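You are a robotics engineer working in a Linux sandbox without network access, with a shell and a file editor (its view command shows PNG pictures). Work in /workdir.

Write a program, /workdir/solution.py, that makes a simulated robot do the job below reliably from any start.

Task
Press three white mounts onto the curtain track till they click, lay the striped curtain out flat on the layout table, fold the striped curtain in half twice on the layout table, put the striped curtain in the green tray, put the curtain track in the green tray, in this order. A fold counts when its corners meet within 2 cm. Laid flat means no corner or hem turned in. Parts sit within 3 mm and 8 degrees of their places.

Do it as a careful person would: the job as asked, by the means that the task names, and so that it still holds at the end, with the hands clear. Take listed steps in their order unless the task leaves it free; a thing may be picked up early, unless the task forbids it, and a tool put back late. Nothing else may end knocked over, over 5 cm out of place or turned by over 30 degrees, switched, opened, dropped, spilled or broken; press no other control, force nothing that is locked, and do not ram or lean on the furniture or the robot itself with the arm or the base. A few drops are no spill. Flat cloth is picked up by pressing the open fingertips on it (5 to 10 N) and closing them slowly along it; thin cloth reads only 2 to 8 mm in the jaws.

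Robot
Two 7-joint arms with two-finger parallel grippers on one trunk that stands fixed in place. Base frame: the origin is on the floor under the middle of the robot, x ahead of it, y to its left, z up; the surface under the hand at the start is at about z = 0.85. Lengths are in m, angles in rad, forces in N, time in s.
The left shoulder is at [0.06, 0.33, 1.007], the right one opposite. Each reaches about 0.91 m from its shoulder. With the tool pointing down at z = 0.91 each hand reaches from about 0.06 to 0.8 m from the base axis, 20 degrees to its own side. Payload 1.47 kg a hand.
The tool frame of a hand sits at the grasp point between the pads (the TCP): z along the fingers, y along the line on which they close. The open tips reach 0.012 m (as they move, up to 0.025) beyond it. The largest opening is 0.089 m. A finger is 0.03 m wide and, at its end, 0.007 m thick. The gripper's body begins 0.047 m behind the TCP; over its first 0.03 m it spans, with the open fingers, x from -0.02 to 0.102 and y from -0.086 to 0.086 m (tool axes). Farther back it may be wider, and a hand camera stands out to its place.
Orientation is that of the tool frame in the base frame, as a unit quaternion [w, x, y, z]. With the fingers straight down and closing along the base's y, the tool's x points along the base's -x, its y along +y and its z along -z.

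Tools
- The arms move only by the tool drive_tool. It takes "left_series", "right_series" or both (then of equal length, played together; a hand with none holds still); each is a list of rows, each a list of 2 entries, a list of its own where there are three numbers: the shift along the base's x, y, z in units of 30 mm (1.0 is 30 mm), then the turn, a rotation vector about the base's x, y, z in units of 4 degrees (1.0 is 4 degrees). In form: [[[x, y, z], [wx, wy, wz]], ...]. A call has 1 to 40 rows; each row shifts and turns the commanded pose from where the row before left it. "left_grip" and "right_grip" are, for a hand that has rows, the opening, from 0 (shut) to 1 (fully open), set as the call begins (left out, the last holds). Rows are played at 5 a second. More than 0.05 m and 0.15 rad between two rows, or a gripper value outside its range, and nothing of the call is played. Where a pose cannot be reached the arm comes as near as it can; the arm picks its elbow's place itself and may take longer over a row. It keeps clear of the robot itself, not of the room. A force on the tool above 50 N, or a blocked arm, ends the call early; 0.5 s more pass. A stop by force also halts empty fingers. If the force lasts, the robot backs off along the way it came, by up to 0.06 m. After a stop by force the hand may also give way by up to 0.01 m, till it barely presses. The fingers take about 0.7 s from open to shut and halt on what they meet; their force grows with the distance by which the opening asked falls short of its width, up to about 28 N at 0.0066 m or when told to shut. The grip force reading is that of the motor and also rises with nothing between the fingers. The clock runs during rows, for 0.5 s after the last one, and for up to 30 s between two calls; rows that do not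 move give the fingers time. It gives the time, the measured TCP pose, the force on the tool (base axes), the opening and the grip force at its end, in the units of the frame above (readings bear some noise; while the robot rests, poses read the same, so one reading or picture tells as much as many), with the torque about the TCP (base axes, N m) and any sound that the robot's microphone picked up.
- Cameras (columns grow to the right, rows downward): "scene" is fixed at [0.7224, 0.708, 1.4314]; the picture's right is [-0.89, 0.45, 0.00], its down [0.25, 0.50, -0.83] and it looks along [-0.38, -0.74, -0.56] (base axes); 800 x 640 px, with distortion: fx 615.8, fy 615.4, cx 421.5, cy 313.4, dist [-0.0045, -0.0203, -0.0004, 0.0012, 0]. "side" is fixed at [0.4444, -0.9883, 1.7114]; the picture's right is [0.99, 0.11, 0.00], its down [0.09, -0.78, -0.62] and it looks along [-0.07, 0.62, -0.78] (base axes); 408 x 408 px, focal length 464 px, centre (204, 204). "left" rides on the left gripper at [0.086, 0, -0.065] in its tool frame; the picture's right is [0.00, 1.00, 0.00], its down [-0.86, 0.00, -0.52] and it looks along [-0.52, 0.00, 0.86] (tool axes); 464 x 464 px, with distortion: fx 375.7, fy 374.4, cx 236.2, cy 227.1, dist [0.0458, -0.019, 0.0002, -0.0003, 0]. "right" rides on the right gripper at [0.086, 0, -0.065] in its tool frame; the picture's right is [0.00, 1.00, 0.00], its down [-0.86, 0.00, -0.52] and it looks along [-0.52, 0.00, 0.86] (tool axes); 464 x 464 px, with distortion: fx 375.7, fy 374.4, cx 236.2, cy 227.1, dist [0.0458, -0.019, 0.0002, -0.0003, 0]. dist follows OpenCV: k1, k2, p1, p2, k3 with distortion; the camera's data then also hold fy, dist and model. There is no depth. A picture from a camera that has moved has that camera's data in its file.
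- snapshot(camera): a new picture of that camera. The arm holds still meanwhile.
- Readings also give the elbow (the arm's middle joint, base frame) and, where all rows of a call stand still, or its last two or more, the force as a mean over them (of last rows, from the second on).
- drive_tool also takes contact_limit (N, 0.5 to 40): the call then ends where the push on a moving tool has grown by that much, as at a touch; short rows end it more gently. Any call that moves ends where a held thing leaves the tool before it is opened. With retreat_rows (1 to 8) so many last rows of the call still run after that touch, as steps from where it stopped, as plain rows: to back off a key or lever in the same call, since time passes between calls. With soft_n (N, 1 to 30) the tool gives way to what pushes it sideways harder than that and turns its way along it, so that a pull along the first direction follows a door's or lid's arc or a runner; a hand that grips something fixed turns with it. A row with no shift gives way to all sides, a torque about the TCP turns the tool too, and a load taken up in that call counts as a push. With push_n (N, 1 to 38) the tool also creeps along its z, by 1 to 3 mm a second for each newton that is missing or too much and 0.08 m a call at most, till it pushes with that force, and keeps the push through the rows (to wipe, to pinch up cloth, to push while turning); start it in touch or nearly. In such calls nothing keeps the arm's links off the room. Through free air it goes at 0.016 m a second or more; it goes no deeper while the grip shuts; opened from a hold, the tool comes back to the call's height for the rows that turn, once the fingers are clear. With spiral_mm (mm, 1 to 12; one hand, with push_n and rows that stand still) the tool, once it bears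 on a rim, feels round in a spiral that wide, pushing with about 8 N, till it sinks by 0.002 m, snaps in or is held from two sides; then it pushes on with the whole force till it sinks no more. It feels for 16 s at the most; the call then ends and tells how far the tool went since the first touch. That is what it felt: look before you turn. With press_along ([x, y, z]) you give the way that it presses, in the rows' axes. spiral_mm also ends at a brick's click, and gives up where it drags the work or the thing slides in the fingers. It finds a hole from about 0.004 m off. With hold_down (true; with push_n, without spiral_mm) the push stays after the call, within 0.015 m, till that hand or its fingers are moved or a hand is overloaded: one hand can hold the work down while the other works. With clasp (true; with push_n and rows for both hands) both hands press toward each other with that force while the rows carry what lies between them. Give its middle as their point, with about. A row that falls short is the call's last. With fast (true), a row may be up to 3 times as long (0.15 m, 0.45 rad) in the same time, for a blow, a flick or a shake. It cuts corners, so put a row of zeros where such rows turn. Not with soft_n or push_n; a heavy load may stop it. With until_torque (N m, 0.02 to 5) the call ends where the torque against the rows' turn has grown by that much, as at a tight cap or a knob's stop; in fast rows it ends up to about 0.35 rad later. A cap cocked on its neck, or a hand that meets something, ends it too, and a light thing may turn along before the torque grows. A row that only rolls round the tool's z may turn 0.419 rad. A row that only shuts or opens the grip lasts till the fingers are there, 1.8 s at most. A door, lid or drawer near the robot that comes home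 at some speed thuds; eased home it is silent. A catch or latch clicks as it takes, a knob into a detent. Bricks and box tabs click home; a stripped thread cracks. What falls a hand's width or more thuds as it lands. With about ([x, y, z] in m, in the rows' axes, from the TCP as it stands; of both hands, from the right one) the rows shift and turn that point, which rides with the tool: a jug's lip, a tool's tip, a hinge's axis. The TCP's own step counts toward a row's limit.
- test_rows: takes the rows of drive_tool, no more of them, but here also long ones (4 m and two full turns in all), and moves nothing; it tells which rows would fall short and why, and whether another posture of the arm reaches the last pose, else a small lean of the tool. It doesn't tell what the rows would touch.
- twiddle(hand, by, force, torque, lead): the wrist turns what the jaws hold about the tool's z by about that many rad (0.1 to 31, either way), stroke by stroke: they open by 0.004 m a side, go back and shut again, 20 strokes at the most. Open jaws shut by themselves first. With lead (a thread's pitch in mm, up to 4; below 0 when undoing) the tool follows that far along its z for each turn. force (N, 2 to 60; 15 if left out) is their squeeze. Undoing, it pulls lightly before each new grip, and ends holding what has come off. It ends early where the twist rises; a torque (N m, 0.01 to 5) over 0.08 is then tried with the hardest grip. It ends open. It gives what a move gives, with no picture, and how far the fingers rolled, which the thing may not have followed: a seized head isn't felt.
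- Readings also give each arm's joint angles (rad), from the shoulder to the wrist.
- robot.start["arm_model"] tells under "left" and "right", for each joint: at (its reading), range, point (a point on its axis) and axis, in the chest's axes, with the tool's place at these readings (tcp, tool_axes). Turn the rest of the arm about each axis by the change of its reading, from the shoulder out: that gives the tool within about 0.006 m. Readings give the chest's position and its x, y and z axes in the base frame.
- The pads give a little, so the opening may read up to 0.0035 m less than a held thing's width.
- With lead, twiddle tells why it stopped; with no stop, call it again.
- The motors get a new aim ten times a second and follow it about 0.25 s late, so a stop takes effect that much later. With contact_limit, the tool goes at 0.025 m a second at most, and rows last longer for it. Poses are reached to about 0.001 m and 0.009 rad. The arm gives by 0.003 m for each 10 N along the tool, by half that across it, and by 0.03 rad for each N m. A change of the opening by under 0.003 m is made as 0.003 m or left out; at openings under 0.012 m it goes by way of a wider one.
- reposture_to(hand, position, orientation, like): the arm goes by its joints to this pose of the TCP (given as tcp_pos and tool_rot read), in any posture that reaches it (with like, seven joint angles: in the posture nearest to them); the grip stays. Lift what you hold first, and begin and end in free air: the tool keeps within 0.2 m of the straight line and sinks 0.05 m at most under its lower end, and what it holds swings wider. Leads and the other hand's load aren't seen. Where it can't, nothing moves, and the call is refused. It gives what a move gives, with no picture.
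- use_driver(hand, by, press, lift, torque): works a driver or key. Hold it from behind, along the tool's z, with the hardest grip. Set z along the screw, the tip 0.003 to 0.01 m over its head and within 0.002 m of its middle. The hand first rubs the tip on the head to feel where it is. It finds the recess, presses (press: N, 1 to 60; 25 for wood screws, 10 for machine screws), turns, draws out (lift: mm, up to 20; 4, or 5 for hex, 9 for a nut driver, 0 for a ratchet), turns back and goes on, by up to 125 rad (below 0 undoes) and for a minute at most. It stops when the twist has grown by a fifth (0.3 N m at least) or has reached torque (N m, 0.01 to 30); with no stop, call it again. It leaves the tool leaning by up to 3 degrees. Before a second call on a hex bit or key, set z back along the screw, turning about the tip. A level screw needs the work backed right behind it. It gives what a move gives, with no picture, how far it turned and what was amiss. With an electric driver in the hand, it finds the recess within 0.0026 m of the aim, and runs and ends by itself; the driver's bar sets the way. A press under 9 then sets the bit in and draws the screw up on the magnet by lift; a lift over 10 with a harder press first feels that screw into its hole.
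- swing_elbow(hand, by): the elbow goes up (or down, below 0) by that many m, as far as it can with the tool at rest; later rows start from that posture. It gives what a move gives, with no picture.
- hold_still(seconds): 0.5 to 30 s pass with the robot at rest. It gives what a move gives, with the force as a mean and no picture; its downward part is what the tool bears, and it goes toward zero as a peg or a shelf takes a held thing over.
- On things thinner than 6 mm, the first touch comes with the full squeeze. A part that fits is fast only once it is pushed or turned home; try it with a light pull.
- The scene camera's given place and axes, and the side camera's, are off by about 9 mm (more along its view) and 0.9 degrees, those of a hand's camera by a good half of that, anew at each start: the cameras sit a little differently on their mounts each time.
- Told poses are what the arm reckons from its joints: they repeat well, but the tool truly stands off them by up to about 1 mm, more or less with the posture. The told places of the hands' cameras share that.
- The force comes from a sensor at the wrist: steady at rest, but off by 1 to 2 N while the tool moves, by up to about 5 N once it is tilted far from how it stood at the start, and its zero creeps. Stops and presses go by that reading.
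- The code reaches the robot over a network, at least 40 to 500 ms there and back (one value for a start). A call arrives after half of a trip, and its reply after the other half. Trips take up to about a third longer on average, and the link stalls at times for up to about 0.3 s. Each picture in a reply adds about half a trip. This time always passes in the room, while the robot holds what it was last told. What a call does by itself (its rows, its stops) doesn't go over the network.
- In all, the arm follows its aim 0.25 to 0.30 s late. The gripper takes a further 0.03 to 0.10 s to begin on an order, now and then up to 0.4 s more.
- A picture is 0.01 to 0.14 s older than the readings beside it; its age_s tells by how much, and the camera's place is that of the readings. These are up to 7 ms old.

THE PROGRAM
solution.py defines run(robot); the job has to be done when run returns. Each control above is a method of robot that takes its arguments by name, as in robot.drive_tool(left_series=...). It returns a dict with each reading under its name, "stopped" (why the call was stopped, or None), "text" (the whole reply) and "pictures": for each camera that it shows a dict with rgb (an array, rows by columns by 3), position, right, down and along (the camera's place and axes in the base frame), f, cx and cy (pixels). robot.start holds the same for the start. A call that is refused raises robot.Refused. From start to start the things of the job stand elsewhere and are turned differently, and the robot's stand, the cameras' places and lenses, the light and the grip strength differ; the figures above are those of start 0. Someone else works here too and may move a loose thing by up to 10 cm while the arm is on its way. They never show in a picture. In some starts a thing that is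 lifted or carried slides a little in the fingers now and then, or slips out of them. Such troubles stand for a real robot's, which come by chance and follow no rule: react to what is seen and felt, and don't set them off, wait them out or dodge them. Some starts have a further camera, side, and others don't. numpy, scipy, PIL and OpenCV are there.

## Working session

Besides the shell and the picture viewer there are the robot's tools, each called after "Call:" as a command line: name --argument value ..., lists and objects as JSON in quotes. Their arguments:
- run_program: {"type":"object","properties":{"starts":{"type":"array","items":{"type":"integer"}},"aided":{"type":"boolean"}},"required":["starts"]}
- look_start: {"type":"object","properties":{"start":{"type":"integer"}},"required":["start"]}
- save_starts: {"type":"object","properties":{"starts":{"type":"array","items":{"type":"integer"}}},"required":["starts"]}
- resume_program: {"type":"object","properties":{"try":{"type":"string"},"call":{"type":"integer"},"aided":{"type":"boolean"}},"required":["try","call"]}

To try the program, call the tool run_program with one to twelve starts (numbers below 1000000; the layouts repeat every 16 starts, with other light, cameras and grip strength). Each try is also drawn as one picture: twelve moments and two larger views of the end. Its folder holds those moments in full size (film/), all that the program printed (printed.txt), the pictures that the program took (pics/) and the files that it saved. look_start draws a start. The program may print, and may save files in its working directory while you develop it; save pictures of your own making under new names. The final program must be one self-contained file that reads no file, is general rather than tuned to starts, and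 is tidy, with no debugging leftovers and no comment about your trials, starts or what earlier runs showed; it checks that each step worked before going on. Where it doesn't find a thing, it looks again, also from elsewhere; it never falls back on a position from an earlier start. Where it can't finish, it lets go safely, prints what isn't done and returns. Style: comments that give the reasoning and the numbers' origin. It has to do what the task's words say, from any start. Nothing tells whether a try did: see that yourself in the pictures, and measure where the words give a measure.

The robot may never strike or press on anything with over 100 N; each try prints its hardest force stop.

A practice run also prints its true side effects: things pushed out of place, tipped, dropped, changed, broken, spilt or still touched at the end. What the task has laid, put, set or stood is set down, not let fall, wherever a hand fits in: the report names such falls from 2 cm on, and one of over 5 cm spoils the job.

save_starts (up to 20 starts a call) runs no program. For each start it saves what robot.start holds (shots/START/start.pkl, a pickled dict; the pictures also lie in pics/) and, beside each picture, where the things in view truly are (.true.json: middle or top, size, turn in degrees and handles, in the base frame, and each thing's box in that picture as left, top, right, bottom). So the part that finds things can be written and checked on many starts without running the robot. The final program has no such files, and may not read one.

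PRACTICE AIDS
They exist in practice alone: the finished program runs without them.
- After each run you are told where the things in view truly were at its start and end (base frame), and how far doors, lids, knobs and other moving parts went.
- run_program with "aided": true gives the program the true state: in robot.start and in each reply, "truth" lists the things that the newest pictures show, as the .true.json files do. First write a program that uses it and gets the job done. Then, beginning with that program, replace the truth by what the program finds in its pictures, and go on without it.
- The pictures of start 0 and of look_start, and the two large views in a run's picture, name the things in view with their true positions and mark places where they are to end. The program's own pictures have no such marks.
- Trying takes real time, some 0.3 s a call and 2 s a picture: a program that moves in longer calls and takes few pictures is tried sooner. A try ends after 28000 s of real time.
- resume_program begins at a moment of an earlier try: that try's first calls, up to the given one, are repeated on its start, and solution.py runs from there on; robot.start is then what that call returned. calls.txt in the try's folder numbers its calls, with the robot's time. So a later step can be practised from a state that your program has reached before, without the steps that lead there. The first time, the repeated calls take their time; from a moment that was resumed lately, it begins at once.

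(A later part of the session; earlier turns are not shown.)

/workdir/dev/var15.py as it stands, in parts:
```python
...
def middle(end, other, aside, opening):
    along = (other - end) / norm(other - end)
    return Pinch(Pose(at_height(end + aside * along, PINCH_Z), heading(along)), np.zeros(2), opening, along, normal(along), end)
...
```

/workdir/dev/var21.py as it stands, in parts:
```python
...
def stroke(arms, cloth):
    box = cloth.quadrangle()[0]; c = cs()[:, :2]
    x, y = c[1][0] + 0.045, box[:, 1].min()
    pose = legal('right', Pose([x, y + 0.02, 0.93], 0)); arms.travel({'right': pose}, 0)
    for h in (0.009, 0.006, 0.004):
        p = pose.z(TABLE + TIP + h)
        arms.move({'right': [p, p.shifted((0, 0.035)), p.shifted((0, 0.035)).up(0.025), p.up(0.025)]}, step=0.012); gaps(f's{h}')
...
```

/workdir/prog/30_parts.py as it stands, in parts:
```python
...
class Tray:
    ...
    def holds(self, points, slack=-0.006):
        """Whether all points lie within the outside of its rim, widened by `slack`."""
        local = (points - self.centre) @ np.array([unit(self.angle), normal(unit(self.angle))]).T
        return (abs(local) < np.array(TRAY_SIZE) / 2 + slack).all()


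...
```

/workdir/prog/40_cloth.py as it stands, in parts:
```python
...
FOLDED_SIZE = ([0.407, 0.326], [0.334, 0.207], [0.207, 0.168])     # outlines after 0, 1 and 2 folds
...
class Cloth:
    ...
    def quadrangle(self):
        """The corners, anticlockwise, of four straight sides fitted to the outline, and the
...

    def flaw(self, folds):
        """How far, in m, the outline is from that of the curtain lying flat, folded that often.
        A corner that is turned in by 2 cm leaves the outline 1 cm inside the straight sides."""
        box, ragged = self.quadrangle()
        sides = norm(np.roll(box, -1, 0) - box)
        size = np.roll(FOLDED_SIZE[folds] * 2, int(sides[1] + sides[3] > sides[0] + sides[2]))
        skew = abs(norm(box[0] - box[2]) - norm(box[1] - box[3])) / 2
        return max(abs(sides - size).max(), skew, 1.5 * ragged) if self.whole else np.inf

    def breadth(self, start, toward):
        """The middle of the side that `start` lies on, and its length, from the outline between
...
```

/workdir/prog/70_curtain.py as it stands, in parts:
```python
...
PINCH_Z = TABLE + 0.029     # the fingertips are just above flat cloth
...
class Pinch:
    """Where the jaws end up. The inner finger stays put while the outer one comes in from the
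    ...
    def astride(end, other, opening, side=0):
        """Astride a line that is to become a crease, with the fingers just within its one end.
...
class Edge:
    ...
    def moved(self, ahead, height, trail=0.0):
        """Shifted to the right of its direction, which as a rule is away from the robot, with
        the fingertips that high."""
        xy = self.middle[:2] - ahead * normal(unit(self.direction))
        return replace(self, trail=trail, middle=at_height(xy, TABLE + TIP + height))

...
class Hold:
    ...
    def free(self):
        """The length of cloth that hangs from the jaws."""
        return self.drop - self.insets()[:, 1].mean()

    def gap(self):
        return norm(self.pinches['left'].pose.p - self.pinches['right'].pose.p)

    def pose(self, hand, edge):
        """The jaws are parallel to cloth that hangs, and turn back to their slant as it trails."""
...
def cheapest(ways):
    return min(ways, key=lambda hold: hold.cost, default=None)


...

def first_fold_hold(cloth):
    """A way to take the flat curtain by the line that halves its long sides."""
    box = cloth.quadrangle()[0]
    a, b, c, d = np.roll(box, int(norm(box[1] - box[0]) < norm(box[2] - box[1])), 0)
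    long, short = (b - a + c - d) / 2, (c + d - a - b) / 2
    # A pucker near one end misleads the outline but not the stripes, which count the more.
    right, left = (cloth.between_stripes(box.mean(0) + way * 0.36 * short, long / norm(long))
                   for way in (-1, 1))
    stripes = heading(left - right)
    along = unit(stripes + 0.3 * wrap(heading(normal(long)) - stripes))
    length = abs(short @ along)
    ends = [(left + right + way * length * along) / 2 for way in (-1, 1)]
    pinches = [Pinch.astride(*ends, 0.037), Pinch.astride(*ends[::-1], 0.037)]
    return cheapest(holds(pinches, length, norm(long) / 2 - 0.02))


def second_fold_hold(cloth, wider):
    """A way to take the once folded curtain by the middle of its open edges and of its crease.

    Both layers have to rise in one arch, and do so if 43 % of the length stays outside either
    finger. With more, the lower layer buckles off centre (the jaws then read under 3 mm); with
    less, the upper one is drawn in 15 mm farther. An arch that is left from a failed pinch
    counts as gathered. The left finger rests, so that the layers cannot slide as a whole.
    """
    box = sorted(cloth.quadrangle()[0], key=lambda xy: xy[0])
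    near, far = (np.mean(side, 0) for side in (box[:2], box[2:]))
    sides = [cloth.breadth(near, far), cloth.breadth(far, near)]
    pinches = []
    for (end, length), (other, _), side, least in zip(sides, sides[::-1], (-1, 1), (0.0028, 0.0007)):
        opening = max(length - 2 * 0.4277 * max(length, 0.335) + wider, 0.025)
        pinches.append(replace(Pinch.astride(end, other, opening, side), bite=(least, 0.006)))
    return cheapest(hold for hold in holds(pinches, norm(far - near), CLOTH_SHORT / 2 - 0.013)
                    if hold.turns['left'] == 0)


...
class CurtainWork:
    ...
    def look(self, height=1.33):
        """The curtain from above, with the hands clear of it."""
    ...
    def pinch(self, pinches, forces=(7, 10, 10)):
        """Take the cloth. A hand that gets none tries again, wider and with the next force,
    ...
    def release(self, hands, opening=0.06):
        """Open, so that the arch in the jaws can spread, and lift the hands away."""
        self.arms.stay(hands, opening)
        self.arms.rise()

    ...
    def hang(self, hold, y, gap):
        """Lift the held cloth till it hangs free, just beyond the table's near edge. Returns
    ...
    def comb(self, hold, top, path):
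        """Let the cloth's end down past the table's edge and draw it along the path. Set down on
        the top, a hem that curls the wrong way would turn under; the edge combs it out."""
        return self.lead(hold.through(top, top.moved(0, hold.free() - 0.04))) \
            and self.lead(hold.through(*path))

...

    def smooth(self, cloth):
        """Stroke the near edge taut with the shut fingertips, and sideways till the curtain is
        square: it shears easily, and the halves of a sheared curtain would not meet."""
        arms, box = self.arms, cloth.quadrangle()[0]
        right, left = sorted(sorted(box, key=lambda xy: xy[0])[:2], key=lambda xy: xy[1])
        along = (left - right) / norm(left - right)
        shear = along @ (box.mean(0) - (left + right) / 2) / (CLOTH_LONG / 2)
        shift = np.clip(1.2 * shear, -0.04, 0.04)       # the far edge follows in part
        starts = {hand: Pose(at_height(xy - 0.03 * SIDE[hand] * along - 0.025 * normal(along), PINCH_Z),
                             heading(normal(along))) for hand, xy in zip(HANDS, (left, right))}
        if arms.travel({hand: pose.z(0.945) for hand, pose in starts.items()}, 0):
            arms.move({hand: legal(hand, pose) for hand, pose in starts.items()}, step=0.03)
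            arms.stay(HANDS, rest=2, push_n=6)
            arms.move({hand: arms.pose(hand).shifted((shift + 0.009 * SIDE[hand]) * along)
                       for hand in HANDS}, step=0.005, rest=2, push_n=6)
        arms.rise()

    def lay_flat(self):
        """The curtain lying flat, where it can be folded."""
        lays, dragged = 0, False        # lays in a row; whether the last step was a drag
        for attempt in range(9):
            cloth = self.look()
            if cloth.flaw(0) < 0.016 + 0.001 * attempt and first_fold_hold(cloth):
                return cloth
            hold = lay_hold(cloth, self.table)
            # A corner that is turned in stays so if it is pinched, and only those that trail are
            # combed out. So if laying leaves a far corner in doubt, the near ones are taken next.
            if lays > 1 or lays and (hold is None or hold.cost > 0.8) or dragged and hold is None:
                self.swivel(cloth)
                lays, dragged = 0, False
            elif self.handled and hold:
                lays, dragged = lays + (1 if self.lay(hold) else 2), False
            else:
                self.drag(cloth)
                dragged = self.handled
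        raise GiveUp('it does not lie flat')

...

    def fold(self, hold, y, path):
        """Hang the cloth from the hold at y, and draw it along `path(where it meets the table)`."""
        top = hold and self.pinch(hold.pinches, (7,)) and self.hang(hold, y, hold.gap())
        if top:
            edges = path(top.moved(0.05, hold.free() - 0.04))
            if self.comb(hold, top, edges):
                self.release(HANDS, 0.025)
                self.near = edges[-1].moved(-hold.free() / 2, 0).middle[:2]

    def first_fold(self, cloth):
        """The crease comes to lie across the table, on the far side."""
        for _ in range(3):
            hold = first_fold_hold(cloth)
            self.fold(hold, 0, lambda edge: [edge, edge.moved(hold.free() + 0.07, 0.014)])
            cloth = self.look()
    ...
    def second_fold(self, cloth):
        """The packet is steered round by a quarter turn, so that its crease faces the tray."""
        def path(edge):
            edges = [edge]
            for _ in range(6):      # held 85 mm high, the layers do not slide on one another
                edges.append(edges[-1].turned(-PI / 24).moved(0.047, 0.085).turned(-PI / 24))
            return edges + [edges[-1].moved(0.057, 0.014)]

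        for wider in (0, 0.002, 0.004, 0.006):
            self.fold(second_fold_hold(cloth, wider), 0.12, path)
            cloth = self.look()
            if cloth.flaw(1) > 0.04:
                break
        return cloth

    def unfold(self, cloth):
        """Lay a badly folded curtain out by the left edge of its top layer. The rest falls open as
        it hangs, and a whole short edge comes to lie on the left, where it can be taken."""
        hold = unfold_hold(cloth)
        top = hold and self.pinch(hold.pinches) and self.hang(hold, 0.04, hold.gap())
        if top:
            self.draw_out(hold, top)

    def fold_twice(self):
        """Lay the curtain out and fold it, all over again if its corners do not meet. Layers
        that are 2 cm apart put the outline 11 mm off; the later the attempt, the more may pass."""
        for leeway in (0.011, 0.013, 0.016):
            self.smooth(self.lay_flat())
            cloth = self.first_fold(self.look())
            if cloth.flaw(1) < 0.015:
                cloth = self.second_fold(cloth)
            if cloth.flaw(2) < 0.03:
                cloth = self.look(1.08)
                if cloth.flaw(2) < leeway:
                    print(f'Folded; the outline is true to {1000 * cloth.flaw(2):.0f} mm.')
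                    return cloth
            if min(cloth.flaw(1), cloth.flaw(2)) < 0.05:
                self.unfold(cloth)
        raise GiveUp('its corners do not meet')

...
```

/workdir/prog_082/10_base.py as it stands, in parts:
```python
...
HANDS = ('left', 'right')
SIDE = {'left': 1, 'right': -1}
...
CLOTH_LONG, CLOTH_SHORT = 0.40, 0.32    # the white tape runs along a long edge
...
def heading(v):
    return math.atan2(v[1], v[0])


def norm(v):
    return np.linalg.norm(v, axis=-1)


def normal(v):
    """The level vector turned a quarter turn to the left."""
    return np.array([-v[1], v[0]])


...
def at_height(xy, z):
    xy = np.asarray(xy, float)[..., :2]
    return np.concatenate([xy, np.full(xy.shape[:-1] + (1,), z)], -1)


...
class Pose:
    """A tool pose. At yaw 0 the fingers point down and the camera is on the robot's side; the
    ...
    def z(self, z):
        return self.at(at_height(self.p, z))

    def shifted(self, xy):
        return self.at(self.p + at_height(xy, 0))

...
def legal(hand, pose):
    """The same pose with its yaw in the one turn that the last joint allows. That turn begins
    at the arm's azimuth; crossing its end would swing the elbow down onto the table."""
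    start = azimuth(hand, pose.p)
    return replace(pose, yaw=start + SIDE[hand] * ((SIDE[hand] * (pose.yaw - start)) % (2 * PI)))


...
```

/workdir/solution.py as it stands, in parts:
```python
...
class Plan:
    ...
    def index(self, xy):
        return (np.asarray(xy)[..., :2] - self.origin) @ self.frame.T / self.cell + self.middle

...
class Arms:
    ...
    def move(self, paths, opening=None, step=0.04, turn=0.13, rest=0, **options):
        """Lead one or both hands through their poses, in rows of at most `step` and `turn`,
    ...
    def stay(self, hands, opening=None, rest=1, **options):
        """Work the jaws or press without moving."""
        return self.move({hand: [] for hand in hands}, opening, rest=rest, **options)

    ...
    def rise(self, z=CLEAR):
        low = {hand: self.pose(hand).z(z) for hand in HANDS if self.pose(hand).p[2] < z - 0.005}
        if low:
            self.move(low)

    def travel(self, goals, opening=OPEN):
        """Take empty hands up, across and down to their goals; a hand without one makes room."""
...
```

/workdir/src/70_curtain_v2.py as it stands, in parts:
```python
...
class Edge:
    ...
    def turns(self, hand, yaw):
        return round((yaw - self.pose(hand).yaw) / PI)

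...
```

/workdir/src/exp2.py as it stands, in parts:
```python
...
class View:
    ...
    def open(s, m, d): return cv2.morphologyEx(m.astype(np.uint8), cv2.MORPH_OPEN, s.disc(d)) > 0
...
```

```bash
cd /workdir; cp -r prog prog_083; python - <<'E'
p = 'prog/70_curtain.py'; s = open(p).read()
def rep(a, b):
    global s
    assert s.count(a) == 1, a
    s = s.replace(a, b)
def between(a, b, new):
    global s
    i = s.index(a); j = s.index(b, i); s = s[:i] + new + s[j:]
between('    Both layers have to rise in one arch', '    return cheapest(hold for hold in holds(pinches, norm(far - near), CLOTH_SHORT / 2', '''    Both layers have to rise in one arch, and do so if 43 % of the 0.335 m stays outside either
    finger. With more, the lower layer is left behind (the jaws then read under 2.8 mm); with
    less, the upper one is drawn in 15 mm farther. The left finger rests, so that the layers
    cannot slide as a whole.
    """
    near, far = cloth.near_and_far().mean(1)
    sides = [cloth.breadth(near, far), cloth.breadth(far, near)]
    pinches = []
    for (end, length), (other, _), side, least in zip(sides, sides[::-1], (-1, 1), (0.00275, 0.0007)):
        opening = max(length - 2 * 0.4277 * max(length, 0.335), 0.044) + wider
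        pinches.append(replace(Pinch.astride(end, other, opening, side), bite=(least, 0.006)))
''')
between('    def smooth(self, cloth):', '    def lay_flat(self):', '''    def stroke(self, cloth, shift=0.0, slack=0.0):
        """Stroke the near edge taut with the shut fingertips, and `shift` to the left. They part
        by the slack and by 18 mm more, which they slide on the taut cloth."""
        arms, (right, left) = self.arms, cloth.near_and_far()[0]
        along, part = (left - right) / norm(left - right), (slack + 0.018) / 2
        starts = {hand: Pose(at_height(xy - 0.03 * SIDE[hand] * along - 0.025 * normal(along), PINCH_Z),
                             heading(normal(along))) for hand, xy in zip(HANDS, (left, right))}
        if arms.travel({hand: pose.z(0.945) for hand, pose in starts.items()}, 0):
            arms.move({hand: legal(hand, pose) for hand, pose in starts.items()}, step=0.03)
            arms.stay(HANDS, rest=2, push_n=6)
            arms.move({hand: arms.pose(hand).shifted((shift + part * SIDE[hand]) * along)
                       for hand in HANDS}, step=0.005, rest=2, push_n=6)
        arms.rise()

    def square_up(self, cloth):
        """The curtain shears easily, and its halves would then not meet: the lower one lands
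        3 mm and 0.4 of the shear to the left of the upper. Each 9 mm by which the near edge is
        stroked to the left takes 1 mm off that; for the rest the curtain just turns."""
        near, far = cloth.near_and_far()
        across = near[1] - near[0] + far[1] - far[0]
        shear = (far - near).mean(0) @ across / norm(across)
        self.stroke(cloth, np.clip(9 * (0.003 + 0.4 * shear), -0.04, 0.07))

''')
between('    def fold(self, hold, y, path):', '    def first_fold', '''    def fold(self, hold, y, path):
        """Hang the cloth from the hold at y, and draw it along `path(where it meets the table)`.
        Returns whether the hands got hold of it at all."""
        if not (hold and self.pinch(hold.pinches, (7,))):
            return False
        top = self.hang(hold, y, hold.gap())
        if top:
            edges = path(top.moved(0.05, hold.free() - 0.04))
            if self.comb(hold, top, edges):
                self.release(HANDS, 0.025)
                self.near = edges[-1].moved(-hold.free() / 2, 0).middle[:2]
        return True

''')
between('        for wider in (0, 0.002, 0.004, 0.006):', '    def unfold(self, cloth):', '''        for wider in (0, 0.002, 0.004):
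            if wider:       # a failed pinch leaves more slack in one layer than in the other
                length = cloth.breadth(*cloth.near_and_far().mean(1))[1]
                self.stroke(cloth, slack=np.clip(FOLDED_SIZE[1][0] - length, 0, 0.04))
                cloth = self.look()
            taken = self.fold(second_fold_hold(cloth, wider), 0.12, path)
            cloth = self.look()
            if taken or cloth.flaw(1) > 0.06:
                break
        return cloth

''')
between('        """Lay the curtain out and fold it, all over again', '            cloth = self.first_fold(self.look())', '''        """Lay the curtain out and fold it, once more if its corners do not meet. Layers that are
        2 cm apart put the outline 11 mm off as a rule, and 16 mm at the most."""
        for attempt, leeway in enumerate((0.011, 0.016)):
            self.square_up(self.lay_flat())
''')
rep("            if min(cloth.flaw(1), cloth.flaw(2)) < 0.05:", "            if not attempt and min(cloth.flaw(1), cloth.flaw(2)) < 0.06:")
open(p, 'w').write(s)
p = 'prog/40_cloth.py'; s = open(p).read()
rep('''    def flaw(self, folds):''', '''    def near_and_far(self):
        """The quadrangle's near and far side, each as its right and its left end."""
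        box = sorted(self.quadrangle()[0], key=lambda xy: xy[0])
        return np.array([sorted(side, key=lambda xy: xy[1]) for side in (box[:2], box[2:])])

    def flaw(self, folds):''')
open(p, 'w').write(s)
E
cat prog/*.py > solution.py; python -m pyflakes solution.py; for d in runs/083_start*; do grep "^< cloth" $d/log.txt | awk '$5+0<0.06 {printf "%s ", $5}'; echo; done; head -c 1200 runs/082_start100/calls.txt; cat dev/t51.py; cat prog/10_base.py prog/30_parts.py
```

```text
0.004 
0.006 
0.006 0.010 0.006 
0.005 0.005 

0.005 0.010 0.010 0.008 
0.006 0.029 0.027 0.028 
0.004 0.041 0.041 0.034 
0.004 
0.005 
0.005 
0.004 
1 0.1 s snapshot
2 0.3 s snapshot
3 5.8 s drive_tool
4 6.0 s snapshot
5 6.2 s snapshot
6 9.7 s drive_tool
7 9.9 s snapshot
8 10.1 s snapshot
9 12.2 s drive_tool
10 12.3 s snapshot
11 12.5 s snapshot
12 16.5 s drive_tool
13 16.7 s snapshot
14 16.9 s snapshot
15 18.8 s drive_tool
16 18.9 s snapshot
17 23.1 s drive_tool
18 24.2 s drive_tool
19 24.3 s snapshot
20 25.6 s drive_tool
21 27.7 s drive_tool
22 29.1 s drive_tool
23 31.6 s drive_tool
24 33.2 s drive_tool
25 34.8 s drive_tool
26 36.6 s drive_tool
27 37.7 s drive_tool
28 38.5 s drive_tool
29 41.1 s drive_tool
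30 41.3 s snapshot
31 41.5 s snapshot
32 44.2 s drive_tool
33 44.3 s snapshot
34 48.4 s drive_tool
35 49.4 s drive_tool
36 49.6 s snapshot
37 50.9 s drive_tool
38 52.9 s drive_tool
39 54.3 s drive_tool
40 54.5 s snapshot
41 59.6 s drive_tool
42 59.8 s snapshot
43 61.1 s drive_tool
44 62.7 s drive_tool
45 64.3 s drive_tool
46 66.2 s drive_tool
47 67.3 s drive_tool
48 68.3 s drive_tool
49 71.3 s drive_tool
50 71.4 s snapshot
51 71.6 s snapshot
52 73.7 s drive_tool
53 73.8 s snapshot
54 77.6 s drive_tool
55 78.7 s drive_tool
56 78.8 s snapshot
57 80.1 s drive_tool
58 82.1 s drive_tool
59 83.4 s drive_tool
60 83.5 s snapshot
61from mock import *
for spec in ('81.45:', '81.56:144', '81.36:'):
    run, n = spec.split(':'); a, b = run.split('.'); R = f'{int(a):03d}_start{b}'
    if not n: n = [e['n'] for e in events(R) if any(x.startswith('> fold 0.12') for x in e['after'])][0]
    W, c, e = cloth_at(f'{run}:{n}'); h = second_fold_hold(c, 0)
    print(e['curtain'][:, :2].tolist(), h.turns, h.gap(), [(k, p.pose.p.round(4), round(p.pose.yaw, 3), round(p.opening, 4), p.outward.round(2), p.bite) for k, p in h.pinches.items()])
    # clearance of the hands in the wheel
    top = Edge(np.array([W.table.edge, 0.12, 0]), PI / 2, h.gap(), 0).moved(-0.045, h.free() + 0.03)
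    P = wheel({k: h.pinches[k].pose.z(top.middle[2]) for k in HANDS}, h.poses(top))
    for l, r in zip(P['left'], P['right']): print('  ', l.p.round(3), round(l.yaw, 2), r.p.round(3), round(r.yaw, 2), collide(l, r))
"""Fit three mounts to a curtain track, lay out and fold a curtain, and put both in the tray.

All looking is done with the two hand cameras, which are first calibrated on the grain of the
table. Every step is a loop of look, act, look again, so whatever slips or is moved is simply
found anew. Sizes of things were measured in the pictures; those of the robot are from its data.
"""
import math
from dataclasses import dataclass, replace
from itertools import permutations, product

import cv2
import numpy as np
from scipy.optimize import least_squares
from scipy.spatial.transform import Rotation

PI = math.pi
HANDS = ('left', 'right')
SIDE = {'left': 1, 'right': -1}
OTHER = {'left': 'right', 'right': 'left'}
SHOULDER = {'left': np.array([0.06, 0.33, 1.007]), 'right': np.array([0.06, -0.33, 1.007])}
OPEN = 0.089                        # widest opening of the jaws
TIP = 0.025                         # fingertips beyond the TCP with the jaws nearly shut
FINGER = 0.03                       # width of a finger
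TABLE = 0.85

MOUNT_HEIGHT, MOUNT_HEAD, MOUNT_NECK = 0.022, 0.026, 0.017
ON_SIDE = 1.27                      # tilt of a mount that rests on the rims of head and foot
TRACK_LENGTH, TRACK_WIDTH, TRACK_TOP = 0.312, 0.018, TABLE + 0.012
STUD_PITCH, STUD_HEIGHT, STUD_WIDTH = 0.115, 0.008, 0.0055
CLOTH_LONG, CLOTH_SHORT = 0.40, 0.32    # the white tape runs along a long edge
STRIPE_PITCH = 0.0373                   # ten stripes, set evenly about the middle
TRAY_SIZE, TRAY_RIM, TRAY_FLOOR = (0.37, 0.28), TABLE + 0.035, TABLE + 0.004


class GiveUp(Exception):
    """A step could not be done, even after trying again."""


# ---------------------------------------------------------------------------------- geometry

def wrap(angle):
    return (angle + PI) % (2 * PI) - PI


def unit(angle):
    return np.array([math.cos(angle), math.sin(angle)])


def heading(v):
    return math.atan2(v[1], v[0])


def norm(v):
    return np.linalg.norm(v, axis=-1)


def normal(v):
    """The level vector turned a quarter turn to the left."""
    return np.array([-v[1], v[0]])


def grid(xs, ys):
    return [np.array([x, y]) for x in xs for y in ys]


def at_height(xy, z):
    xy = np.asarray(xy, float)[..., :2]
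    return np.concatenate([xy, np.full(xy.shape[:-1] + (1,), z)], -1)


@dataclass
class Pose:
    """A tool pose. At yaw 0 the fingers point down and the camera is on the robot's side; the
    tool is then tilted so that the fingers point along `lean`, whose length is the angle."""
    p: np.ndarray
    yaw: float
    lean: np.ndarray = (0.0, 0.0)

    def __post_init__(self):
        self.p, self.lean = np.array(self.p, float), np.array(self.lean, float)

    def axes(self):
        tilt = Rotation.from_rotvec([self.lean[1], -self.lean[0], 0])
        return (tilt * Rotation.from_rotvec([0, 0, self.yaw])).as_matrix() @ np.diag([-1., 1., -1.])

    def toward(self, other, t):
        return Pose(self.p + t * (other.p - self.p), self.yaw + t * (other.yaw - self.yaw),
                    self.lean + t * (other.lean - self.lean))

    def at(self, p):
        return replace(self, p=p)

    def z(self, z):
        return self.at(at_height(self.p, z))

    def shifted(self, xy):
        return self.at(self.p + at_height(xy, 0))

    def up(self, dz):
        return self.z(self.p[2] + dz)

    def drawn_back(self, distance):
        """Moved back along the fingers."""
        return self.at(self.p - distance * self.axes()[:, 2])


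def azimuth(hand, p):
    return heading(np.asarray(p)[:2] - SHOULDER[hand][:2])


def legal(hand, pose):
    """The same pose with its yaw in the one turn that the last joint allows. That turn begins
    at the arm's azimuth; crossing its end would swing the elbow down onto the table."""
    start = azimuth(hand, pose.p)
    return replace(pose, yaw=start + SIDE[hand] * ((SIDE[hand] * (pose.yaw - start)) % (2 * PI)))


def yaw_room(hand, pose):
    """How far the last joint is from its limit, in rad."""
    return abs(wrap(pose.yaw - azimuth(hand, pose.p)))


def reach_room(hand, pose):
    """Reach to spare, in m. By the arm model the wrist centre lies 0.247 behind the TCP and
    0.076 toward the shoulder, and gets at most 0.649 from the shoulder."""
    along = pose.axes()[:, 2]
    wrist = pose.p - 0.247 * along - SHOULDER[hand]
    outward = wrist - along * (wrist @ along)
    return 0.649 - norm(wrist - 0.076 * outward / norm(outward))


def pitched(point, yaw, pitch, depth):
    """The pose, tilted about the closing line, that has `point` that deep beyond the TCP."""
    return Pose(point, yaw, pitch * unit(yaw)).drawn_back(depth)


def tilted(pose, lean):
    """The pose given that lean about its fingertips."""
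    return replace(pose.drawn_back(-TIP), lean=lean).drawn_back(TIP)


def within_reach(hand, pose):
    """The pose with its fingers pointing just so far outward that the arm gets there."""
    for slant in np.arange(0, 0.6, 0.05):
        reaching = tilted(pose, slant * unit(azimuth(hand, pose.p)))
        if reach_room(hand, reaching) > 0.012:
            break
    return reaching


def feasible(hand, *poses):
    return all(reach_room(hand, p) > 0.008 and yaw_room(hand, p) > 0.45 for p in poses)


# ---------------------------------------------------------------------------------- finding parts

def ring(centre, radius, count=16):
    angles = np.arange(count) * 2 * PI / count
    return centre + radius * np.stack([np.cos(angles), np.sin(angles)], -1)


def dark_dots(plan, least):
    """Centres of the small dark spots on a grey or white ground, the darkest first."""
    dots = plan.blurred(plan.light, 0.005) - plan.blurred(plan.light, 0.0015)
    dots[plan.blurred(plan.grey, 0.005) < 0.65] = 0
    tops = np.argwhere((dots > least) & (dots == cv2.dilate(dots, np.ones((7, 7))))
                       & (plan.distance(~plan.seen) > 0.004))
    found = []
    for row, col in sorted(tops, key=lambda top: -dots[tuple(top)]):
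        if row > 0 and col > 0:
            found.append(plan.place(peak(dots[row - 1:row + 2, col - 1:col + 2])[0]
                                    + (row - 1, col - 1)))
    return found


def find_mounts(pictures, near, span, floor=TABLE):
    """Mounts that stand upright on `floor`: an evenly white disc with a dark dot in its middle.

    The dashes on the curtains' tape are oblong and paler (0.5 under their ground at most, the
    dots 0.6 and more), and the paint spots on the table have no dot. A quarter of the disc may
    be hidden, as under the edge of the curtain.
    """
    plan = Plan(pictures, floor + MOUNT_HEIGHT, 0.001, near, span)
    found = []
    for dot in dark_dots(plan, 0.1):
        face = np.median(plan.sample(plan.light, ring(dot, 0.006)))
        depth = face - plan.sample(plan.light, dot)
        rim = ring(dot, 0.01)
        even = (plan.sample(plan.grey, rim) > 0.6) & (abs(plan.sample(plan.light, rim) - face) < 0.15)
        oblong = np.ptp(plan.sample(plan.light, ring(dot, 0.003))) > 0.35 * depth
        if depth > 0.5 and not oblong and even.mean() > 0.65:
            found.append(dot)
    return found


def has_mount(pictures, stud):
    """Whether a mount sits on this stud: its dot is 0.65 and more darker than all that is round
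    it, a bare stud 0.5 at most. Of several views the steepest counts."""
    plan = Plan(pictures, TRACK_TOP + MOUNT_HEIGHT, 0.001, stud, 0.02)
    dots = plan.blurred(plan.light, 0.004) - plan.blurred(plan.light, 0.001)
    dot = plan.place(peak(dots * (norm(plan.xy - stud) < 0.005))[0])
    depth = np.percentile(plan.sample(plan.light, ring(dot, 0.006)), 20) - plan.sample(plan.light, dot)
    return depth > 0.55 and plan.sample(plan.grey, ring(dot, 0.01)).mean() > 0.75


@dataclass
class Track:
    centre: np.ndarray
    angle: float

    def along(self, distance):
        return self.centre + np.multiply.outer(distance, unit(self.angle))

    def stud(self, number):
        """Studs are numbered -1, 0 and 1."""
        return self.along(number * STUD_PITCH)

    def distance(self, xy):
        """How far points are from the track's middle line."""
        along = np.clip((xy - self.centre) @ unit(self.angle), -TRACK_LENGTH / 2, TRACK_LENGTH / 2)
        return norm(xy - self.along(along))

    def outline(self):
        return self.along(np.linspace(-0.5, 0.5, 27) * TRACK_LENGTH)


def find_track(pictures, near, span):
    """The track: a grey bar with bare wood along both sides, which the curtains' tape lacks."""
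    plan = Plan(pictures, TRACK_TOP, 0.003, near, span)
    offsets = (np.stack(np.indices((105, 105)), -1) - 52) * plan.cell
    best = (0, None)
    for angle in np.arange(0, PI, PI / 60):
        inside = abs(offsets @ unit(angle)) < 0.47 * TRACK_LENGTH
        across = offsets @ normal(unit(angle))
        mean = lambda image, kernel: cv2.filter2D(image.astype(np.float32), -1, kernel / kernel.sum(),
                                                  borderType=cv2.BORDER_CONSTANT)
        sides = [mean(plan.wood, inside & (abs(across - v) < 0.003)) for v in (-0.02, 0.02)]
        index, score = peak(mean(plan.grey, inside & (abs(across) < 0.005))
                            + 0.4 * np.minimum(*sides))
        if score > best[0]:
            best = score, Track(plan.place(index), angle)
    return refine_track(pictures, best[1], 0.05) if best[0] > 0.8 else None


def refine_track(pictures, guess, slack):
    """Fit the track's long edges and the inner edges of its black end caps, starting from a
    guess that may be `slack` off lengthwise. None if it is not there; one end in view is enough."""
    track = fit_track_edges(pictures, guess, 0.45 * TRACK_LENGTH)
    if track is None:
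        return None
    plan = Plan(pictures, TRACK_TOP, 0.0005, track.centre, (0.18 + slack, 0.005), track.angle)
    seen = plan.seen.all(1)
    light = np.where(seen, plan.light.mean(1), np.nan)
    spots = plan.middle[0] + np.arange(-slack, slack, plan.cell) / plan.cell
    read = lambda u: np.interp(spots + u / plan.cell, np.arange(len(light)), light)
    cap = TRACK_LENGTH / 2 - 0.006          # the caps are 6 mm long
    step = sum(np.nan_to_num(read(end * (cap - 0.002)) - read(end * (cap + 0.002)))
               * np.nan_to_num(read(end * (cap + 0.003)) < -0.35) for end in (-1, 1))
    index, contrast = peak(step)
    return Track(track.along(index[0] * plan.cell - slack), track.angle) if contrast > 0.3 else None


def fit_track_edges(pictures, guess, half_length):
    """Shift and turn a stretch of track across its length so that its top face fits."""
    plan = Plan(pictures, TRACK_TOP, 0.0005, guess.centre, (half_length, 0.03), guess.angle)
    grey, light = plan.blurred(plan.grey, 0.0005), plan.blurred(plan.light, 0.0005)
    cells = lambda v: int(round(v / plan.cell))
    read = lambda image, v: np.roll(image, -cells(v), 1)
    edge, fit = TRACK_WIDTH / 2, 0
    for side in (-1, 1):
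        inner, outer = side * (edge - 0.001), side * (edge + 0.001)
        # The side face that shows in slanted views may be grey too, but it is darker.
        fit = fit + (read(grey, inner) - read(grey, outer) + 0.5 * read(grey, side * 0.005)
                     + 0.5 * np.minimum(abs(read(light, inner) - read(light, outer)), 0.6)) \
            * read(plan.distance(~plan.seen) > 0.002, outer)
    rows = np.flatnonzero(plan.seen[:, plan.middle[1]])[::4]
    if len(rows) < 20:
        return None
    u = (rows - rows.mean()) * plan.cell
    shifts, slopes = np.arange(-0.012, 0.012, plan.cell), np.arange(-0.1, 0.1, 0.002)
    cols = plan.middle[1] + (shifts[:, None, None] + slopes[:, None] * u) / plan.cell
    scores = fit[rows, np.clip(cols.round().astype(int), 0, fit.shape[1] - 1)].mean(-1)
    (shift, slope), score = peak(scores)
    if score < 1.2:
        return None
    slope = slopes[0] + slope * 0.002
    shift = shifts[0] + shift * plan.cell + slope * (plan.middle[0] - rows.mean()) * plan.cell
    return Track(guess.centre + shift * normal(unit(guess.angle)), guess.angle + slope)


def find_stud(picture, track, number):
    """A bare stud, from close by. Its top is the only thing on the middle line of the plain
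    metal that has a sharp edge all the way round; shadows have a soft one on a side or two."""
    line = fit_track_edges([picture], Track(track.stud(number), track.angle), 0.03)
    if line is None:
        return None
    plan = Plan([picture], TRACK_TOP + STUD_HEIGHT, 0.00025, line.centre, (0.012, 0.006), line.angle)
    fine = plan.blurred(plan.light, 0.00015) - plan.blurred(plan.light, 0.0007)
    slopes = np.stack(np.gradient(fine, plan.cell), -1) @ plan.frame
    edges = [np.max([abs(plan.sample(slopes @ way, plan.xy + radius * way))
                     for radius in np.linspace(0.0017, STUD_WIDTH / 2, 5)], 0) for way in ring(0, 1)]
    sharpness = plan.blurred(np.log(np.clip(edges, 10, 400)).mean(0), 0.0003)
    allowed = (line.distance(plan.xy) < 0.0016) & (norm(plan.xy - line.centre) < 0.008)
    index, score = peak(sharpness * allowed)
    return plan.place(index) if score > 4.3 else None       # studs score about 5, mounts 3.5


@dataclass(eq=False)
class Mount:
    """A loose mount: the middle of its head, and the way from its foot to its head."""
    head: np.ndarray
    axis: np.ndarray

    @staticmethod
    def resting(xy, tilt=0.0, direction=0.0):
        """Upright, on its side (tilt ON_SIDE, head toward `direction`) or on its head (PI)."""
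        height = {0: MOUNT_HEIGHT - 0.004, ON_SIDE: 0.0136, PI: 0.004}[tilt]
        return Mount(at_height(xy, TABLE + height),
                     at_height(math.sin(tilt) * unit(direction), math.cos(tilt)))

    def upright(self):
        return self.axis[2] > 0.9

    def on_side(self):
        return abs(self.axis[2]) < 0.9

    def grasp(self, yaw, pitch, shift=0.0):
        """A pose round the head, with the fingertips' lowest corner just above the table. A
        toppled mount is held by the very tips, to leave room for tilting them the other way."""
        room = self.head[2] - TABLE - (0.003 if self.upright() else 0.002) - FINGER / 2 * abs(math.sin(pitch))
        beyond = min(room / math.cos(pitch), 0.014 if self.upright() else 0.006)
        return pitched(self.head + at_height(shift * unit(yaw), 0), yaw, pitch, TIP - beyond)

    def discs(self):
        """The rims of the head (8 mm high) and of the neck, as points."""
        side = np.cross(self.axis, [0.6, 0.8, 0])
        rim = ring(0, 1) @ np.array([side, np.cross(self.axis, side)]) / norm(side)
        return [np.concatenate([self.head + along * self.axis + width / 2 * rim for along in ends])
                for width, ends in ((MOUNT_HEAD, (0.004, -0.004)), (MOUNT_NECK, (0, -0.018)))]


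def inspect_mount(picture, near, misleading):
    """A score (1 at best) and the mount whose outline best fits the white near a spot.
    `misleading(ground, xy)` tells where other white things lie, by the points at which a line
    of sight meets the table and the level of the track."""
    plan = Plan([picture], TRACK_TOP, 0.0005, near, 0.045)
    eye = picture.position
    ground = eye[:2] + (plan.xy - eye[:2]) * (eye[2] - TABLE) / (eye[2] - TRACK_TOP)
    white = ((2 * plan.grey - 1) * plan.seen).astype(np.float32)
    white[orange(plan) | ((white > 0) & misleading(ground, plan.xy))] = 0
    dots = dark_dots(Plan([picture], TABLE + MOUNT_HEIGHT, 0.001, near, 0.025), 0.25)
    fits = []
    for lie in [(0, 0), (PI, 0)] + [(ON_SIDE, angle) for angle in np.arange(36) * PI / 18]:
        shape = np.zeros(white.shape, np.uint8)
        for points in Mount.resting(near, *lie).discs():
            cells = plan.index(picture.point(picture.pixel(points), TRACK_TOP))[:, ::-1]
            cv2.fillConvexPoly(shape, cv2.convexHull(cells.round().astype(np.int32)), 1)
        kernel = 2.0 * shape - (plan.distance(shape > 0) < 0.004)
        scores = cv2.filter2D(white, -1, kernel / abs(kernel).sum(), borderType=cv2.BORDER_CONSTANT)
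        index, score = peak(scores * (norm(plan.xy - near[:2]) < 0.02))
        fits.append((score, Mount.resting(plan.place(index), *lie)))
        if lie[0] == 0:     # a dot speaks for an upright mount, the more so where much is hidden
            fits += [(0.26 + 0.75 * plan.sample(scores, dot), Mount.resting(dot)) for dot in dots]
    return max(fits, key=lambda fit: fit[0])


def find_held_mount(picture, below_tcp, within):
    """The dot of the mount in the jaws, in the tool's axes, taken to be that far under the TCP."""
    tool = picture.tool
    plan = Plan([picture], tool.p[2] - below_tcp, 0.0005, tool.p, 0.022)
    dots = plan.blurred(plan.light, 0.004) - plan.blurred(plan.light, 0.0012)
    dots[(plan.distance(~plan.seen) < 0.006) | (norm(plan.xy - tool.p[:2]) > within)] = 0
    index, contrast = peak(dots)
    return at_height(plan.place(index) - tool.p[:2], 0) @ tool.axes() if contrast > 0.15 else None


def green(plan):
    return plan.opened((plan.red < -0.45) & (plan.yellow > -0.1), 0.01)


@dataclass
class Tray:
    centre: np.ndarray
    angle: float        # of its long side, which points away from the robot

    def across(self, distance):
        """A point that far to the left of the middle."""
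        return self.centre + distance * normal(unit(self.angle))

    def holds(self, points, slack=-0.006):
        """Whether all points lie within the outside of its rim, widened by `slack`."""
        local = (points - self.centre) @ np.array([unit(self.angle), normal(unit(self.angle))]).T
        return (abs(local) < np.array(TRAY_SIZE) / 2 + slack).all()


def find_tray(pictures, near):
    """The green tray, if it is wholly in view."""
    plan = Plan(pictures, TRAY_RIM, 0.002, near, 0.36)
    cells = np.argwhere(largest(green(plan)))
    if len(cells) < 100:
        return None
    corners = plan.place(cv2.boxPoints(cv2.minAreaRect(cells.astype(np.float32))))
    long, short = sorted(np.diff(corners[:3], axis=0), key=norm, reverse=True)
    if abs(np.array([norm(long), norm(short)]) - TRAY_SIZE).max() > 0.025:
        return None
    return Tray(corners.mean(0), heading(long * np.sign(long[0])))
python3.13: No module named pyflakes
```

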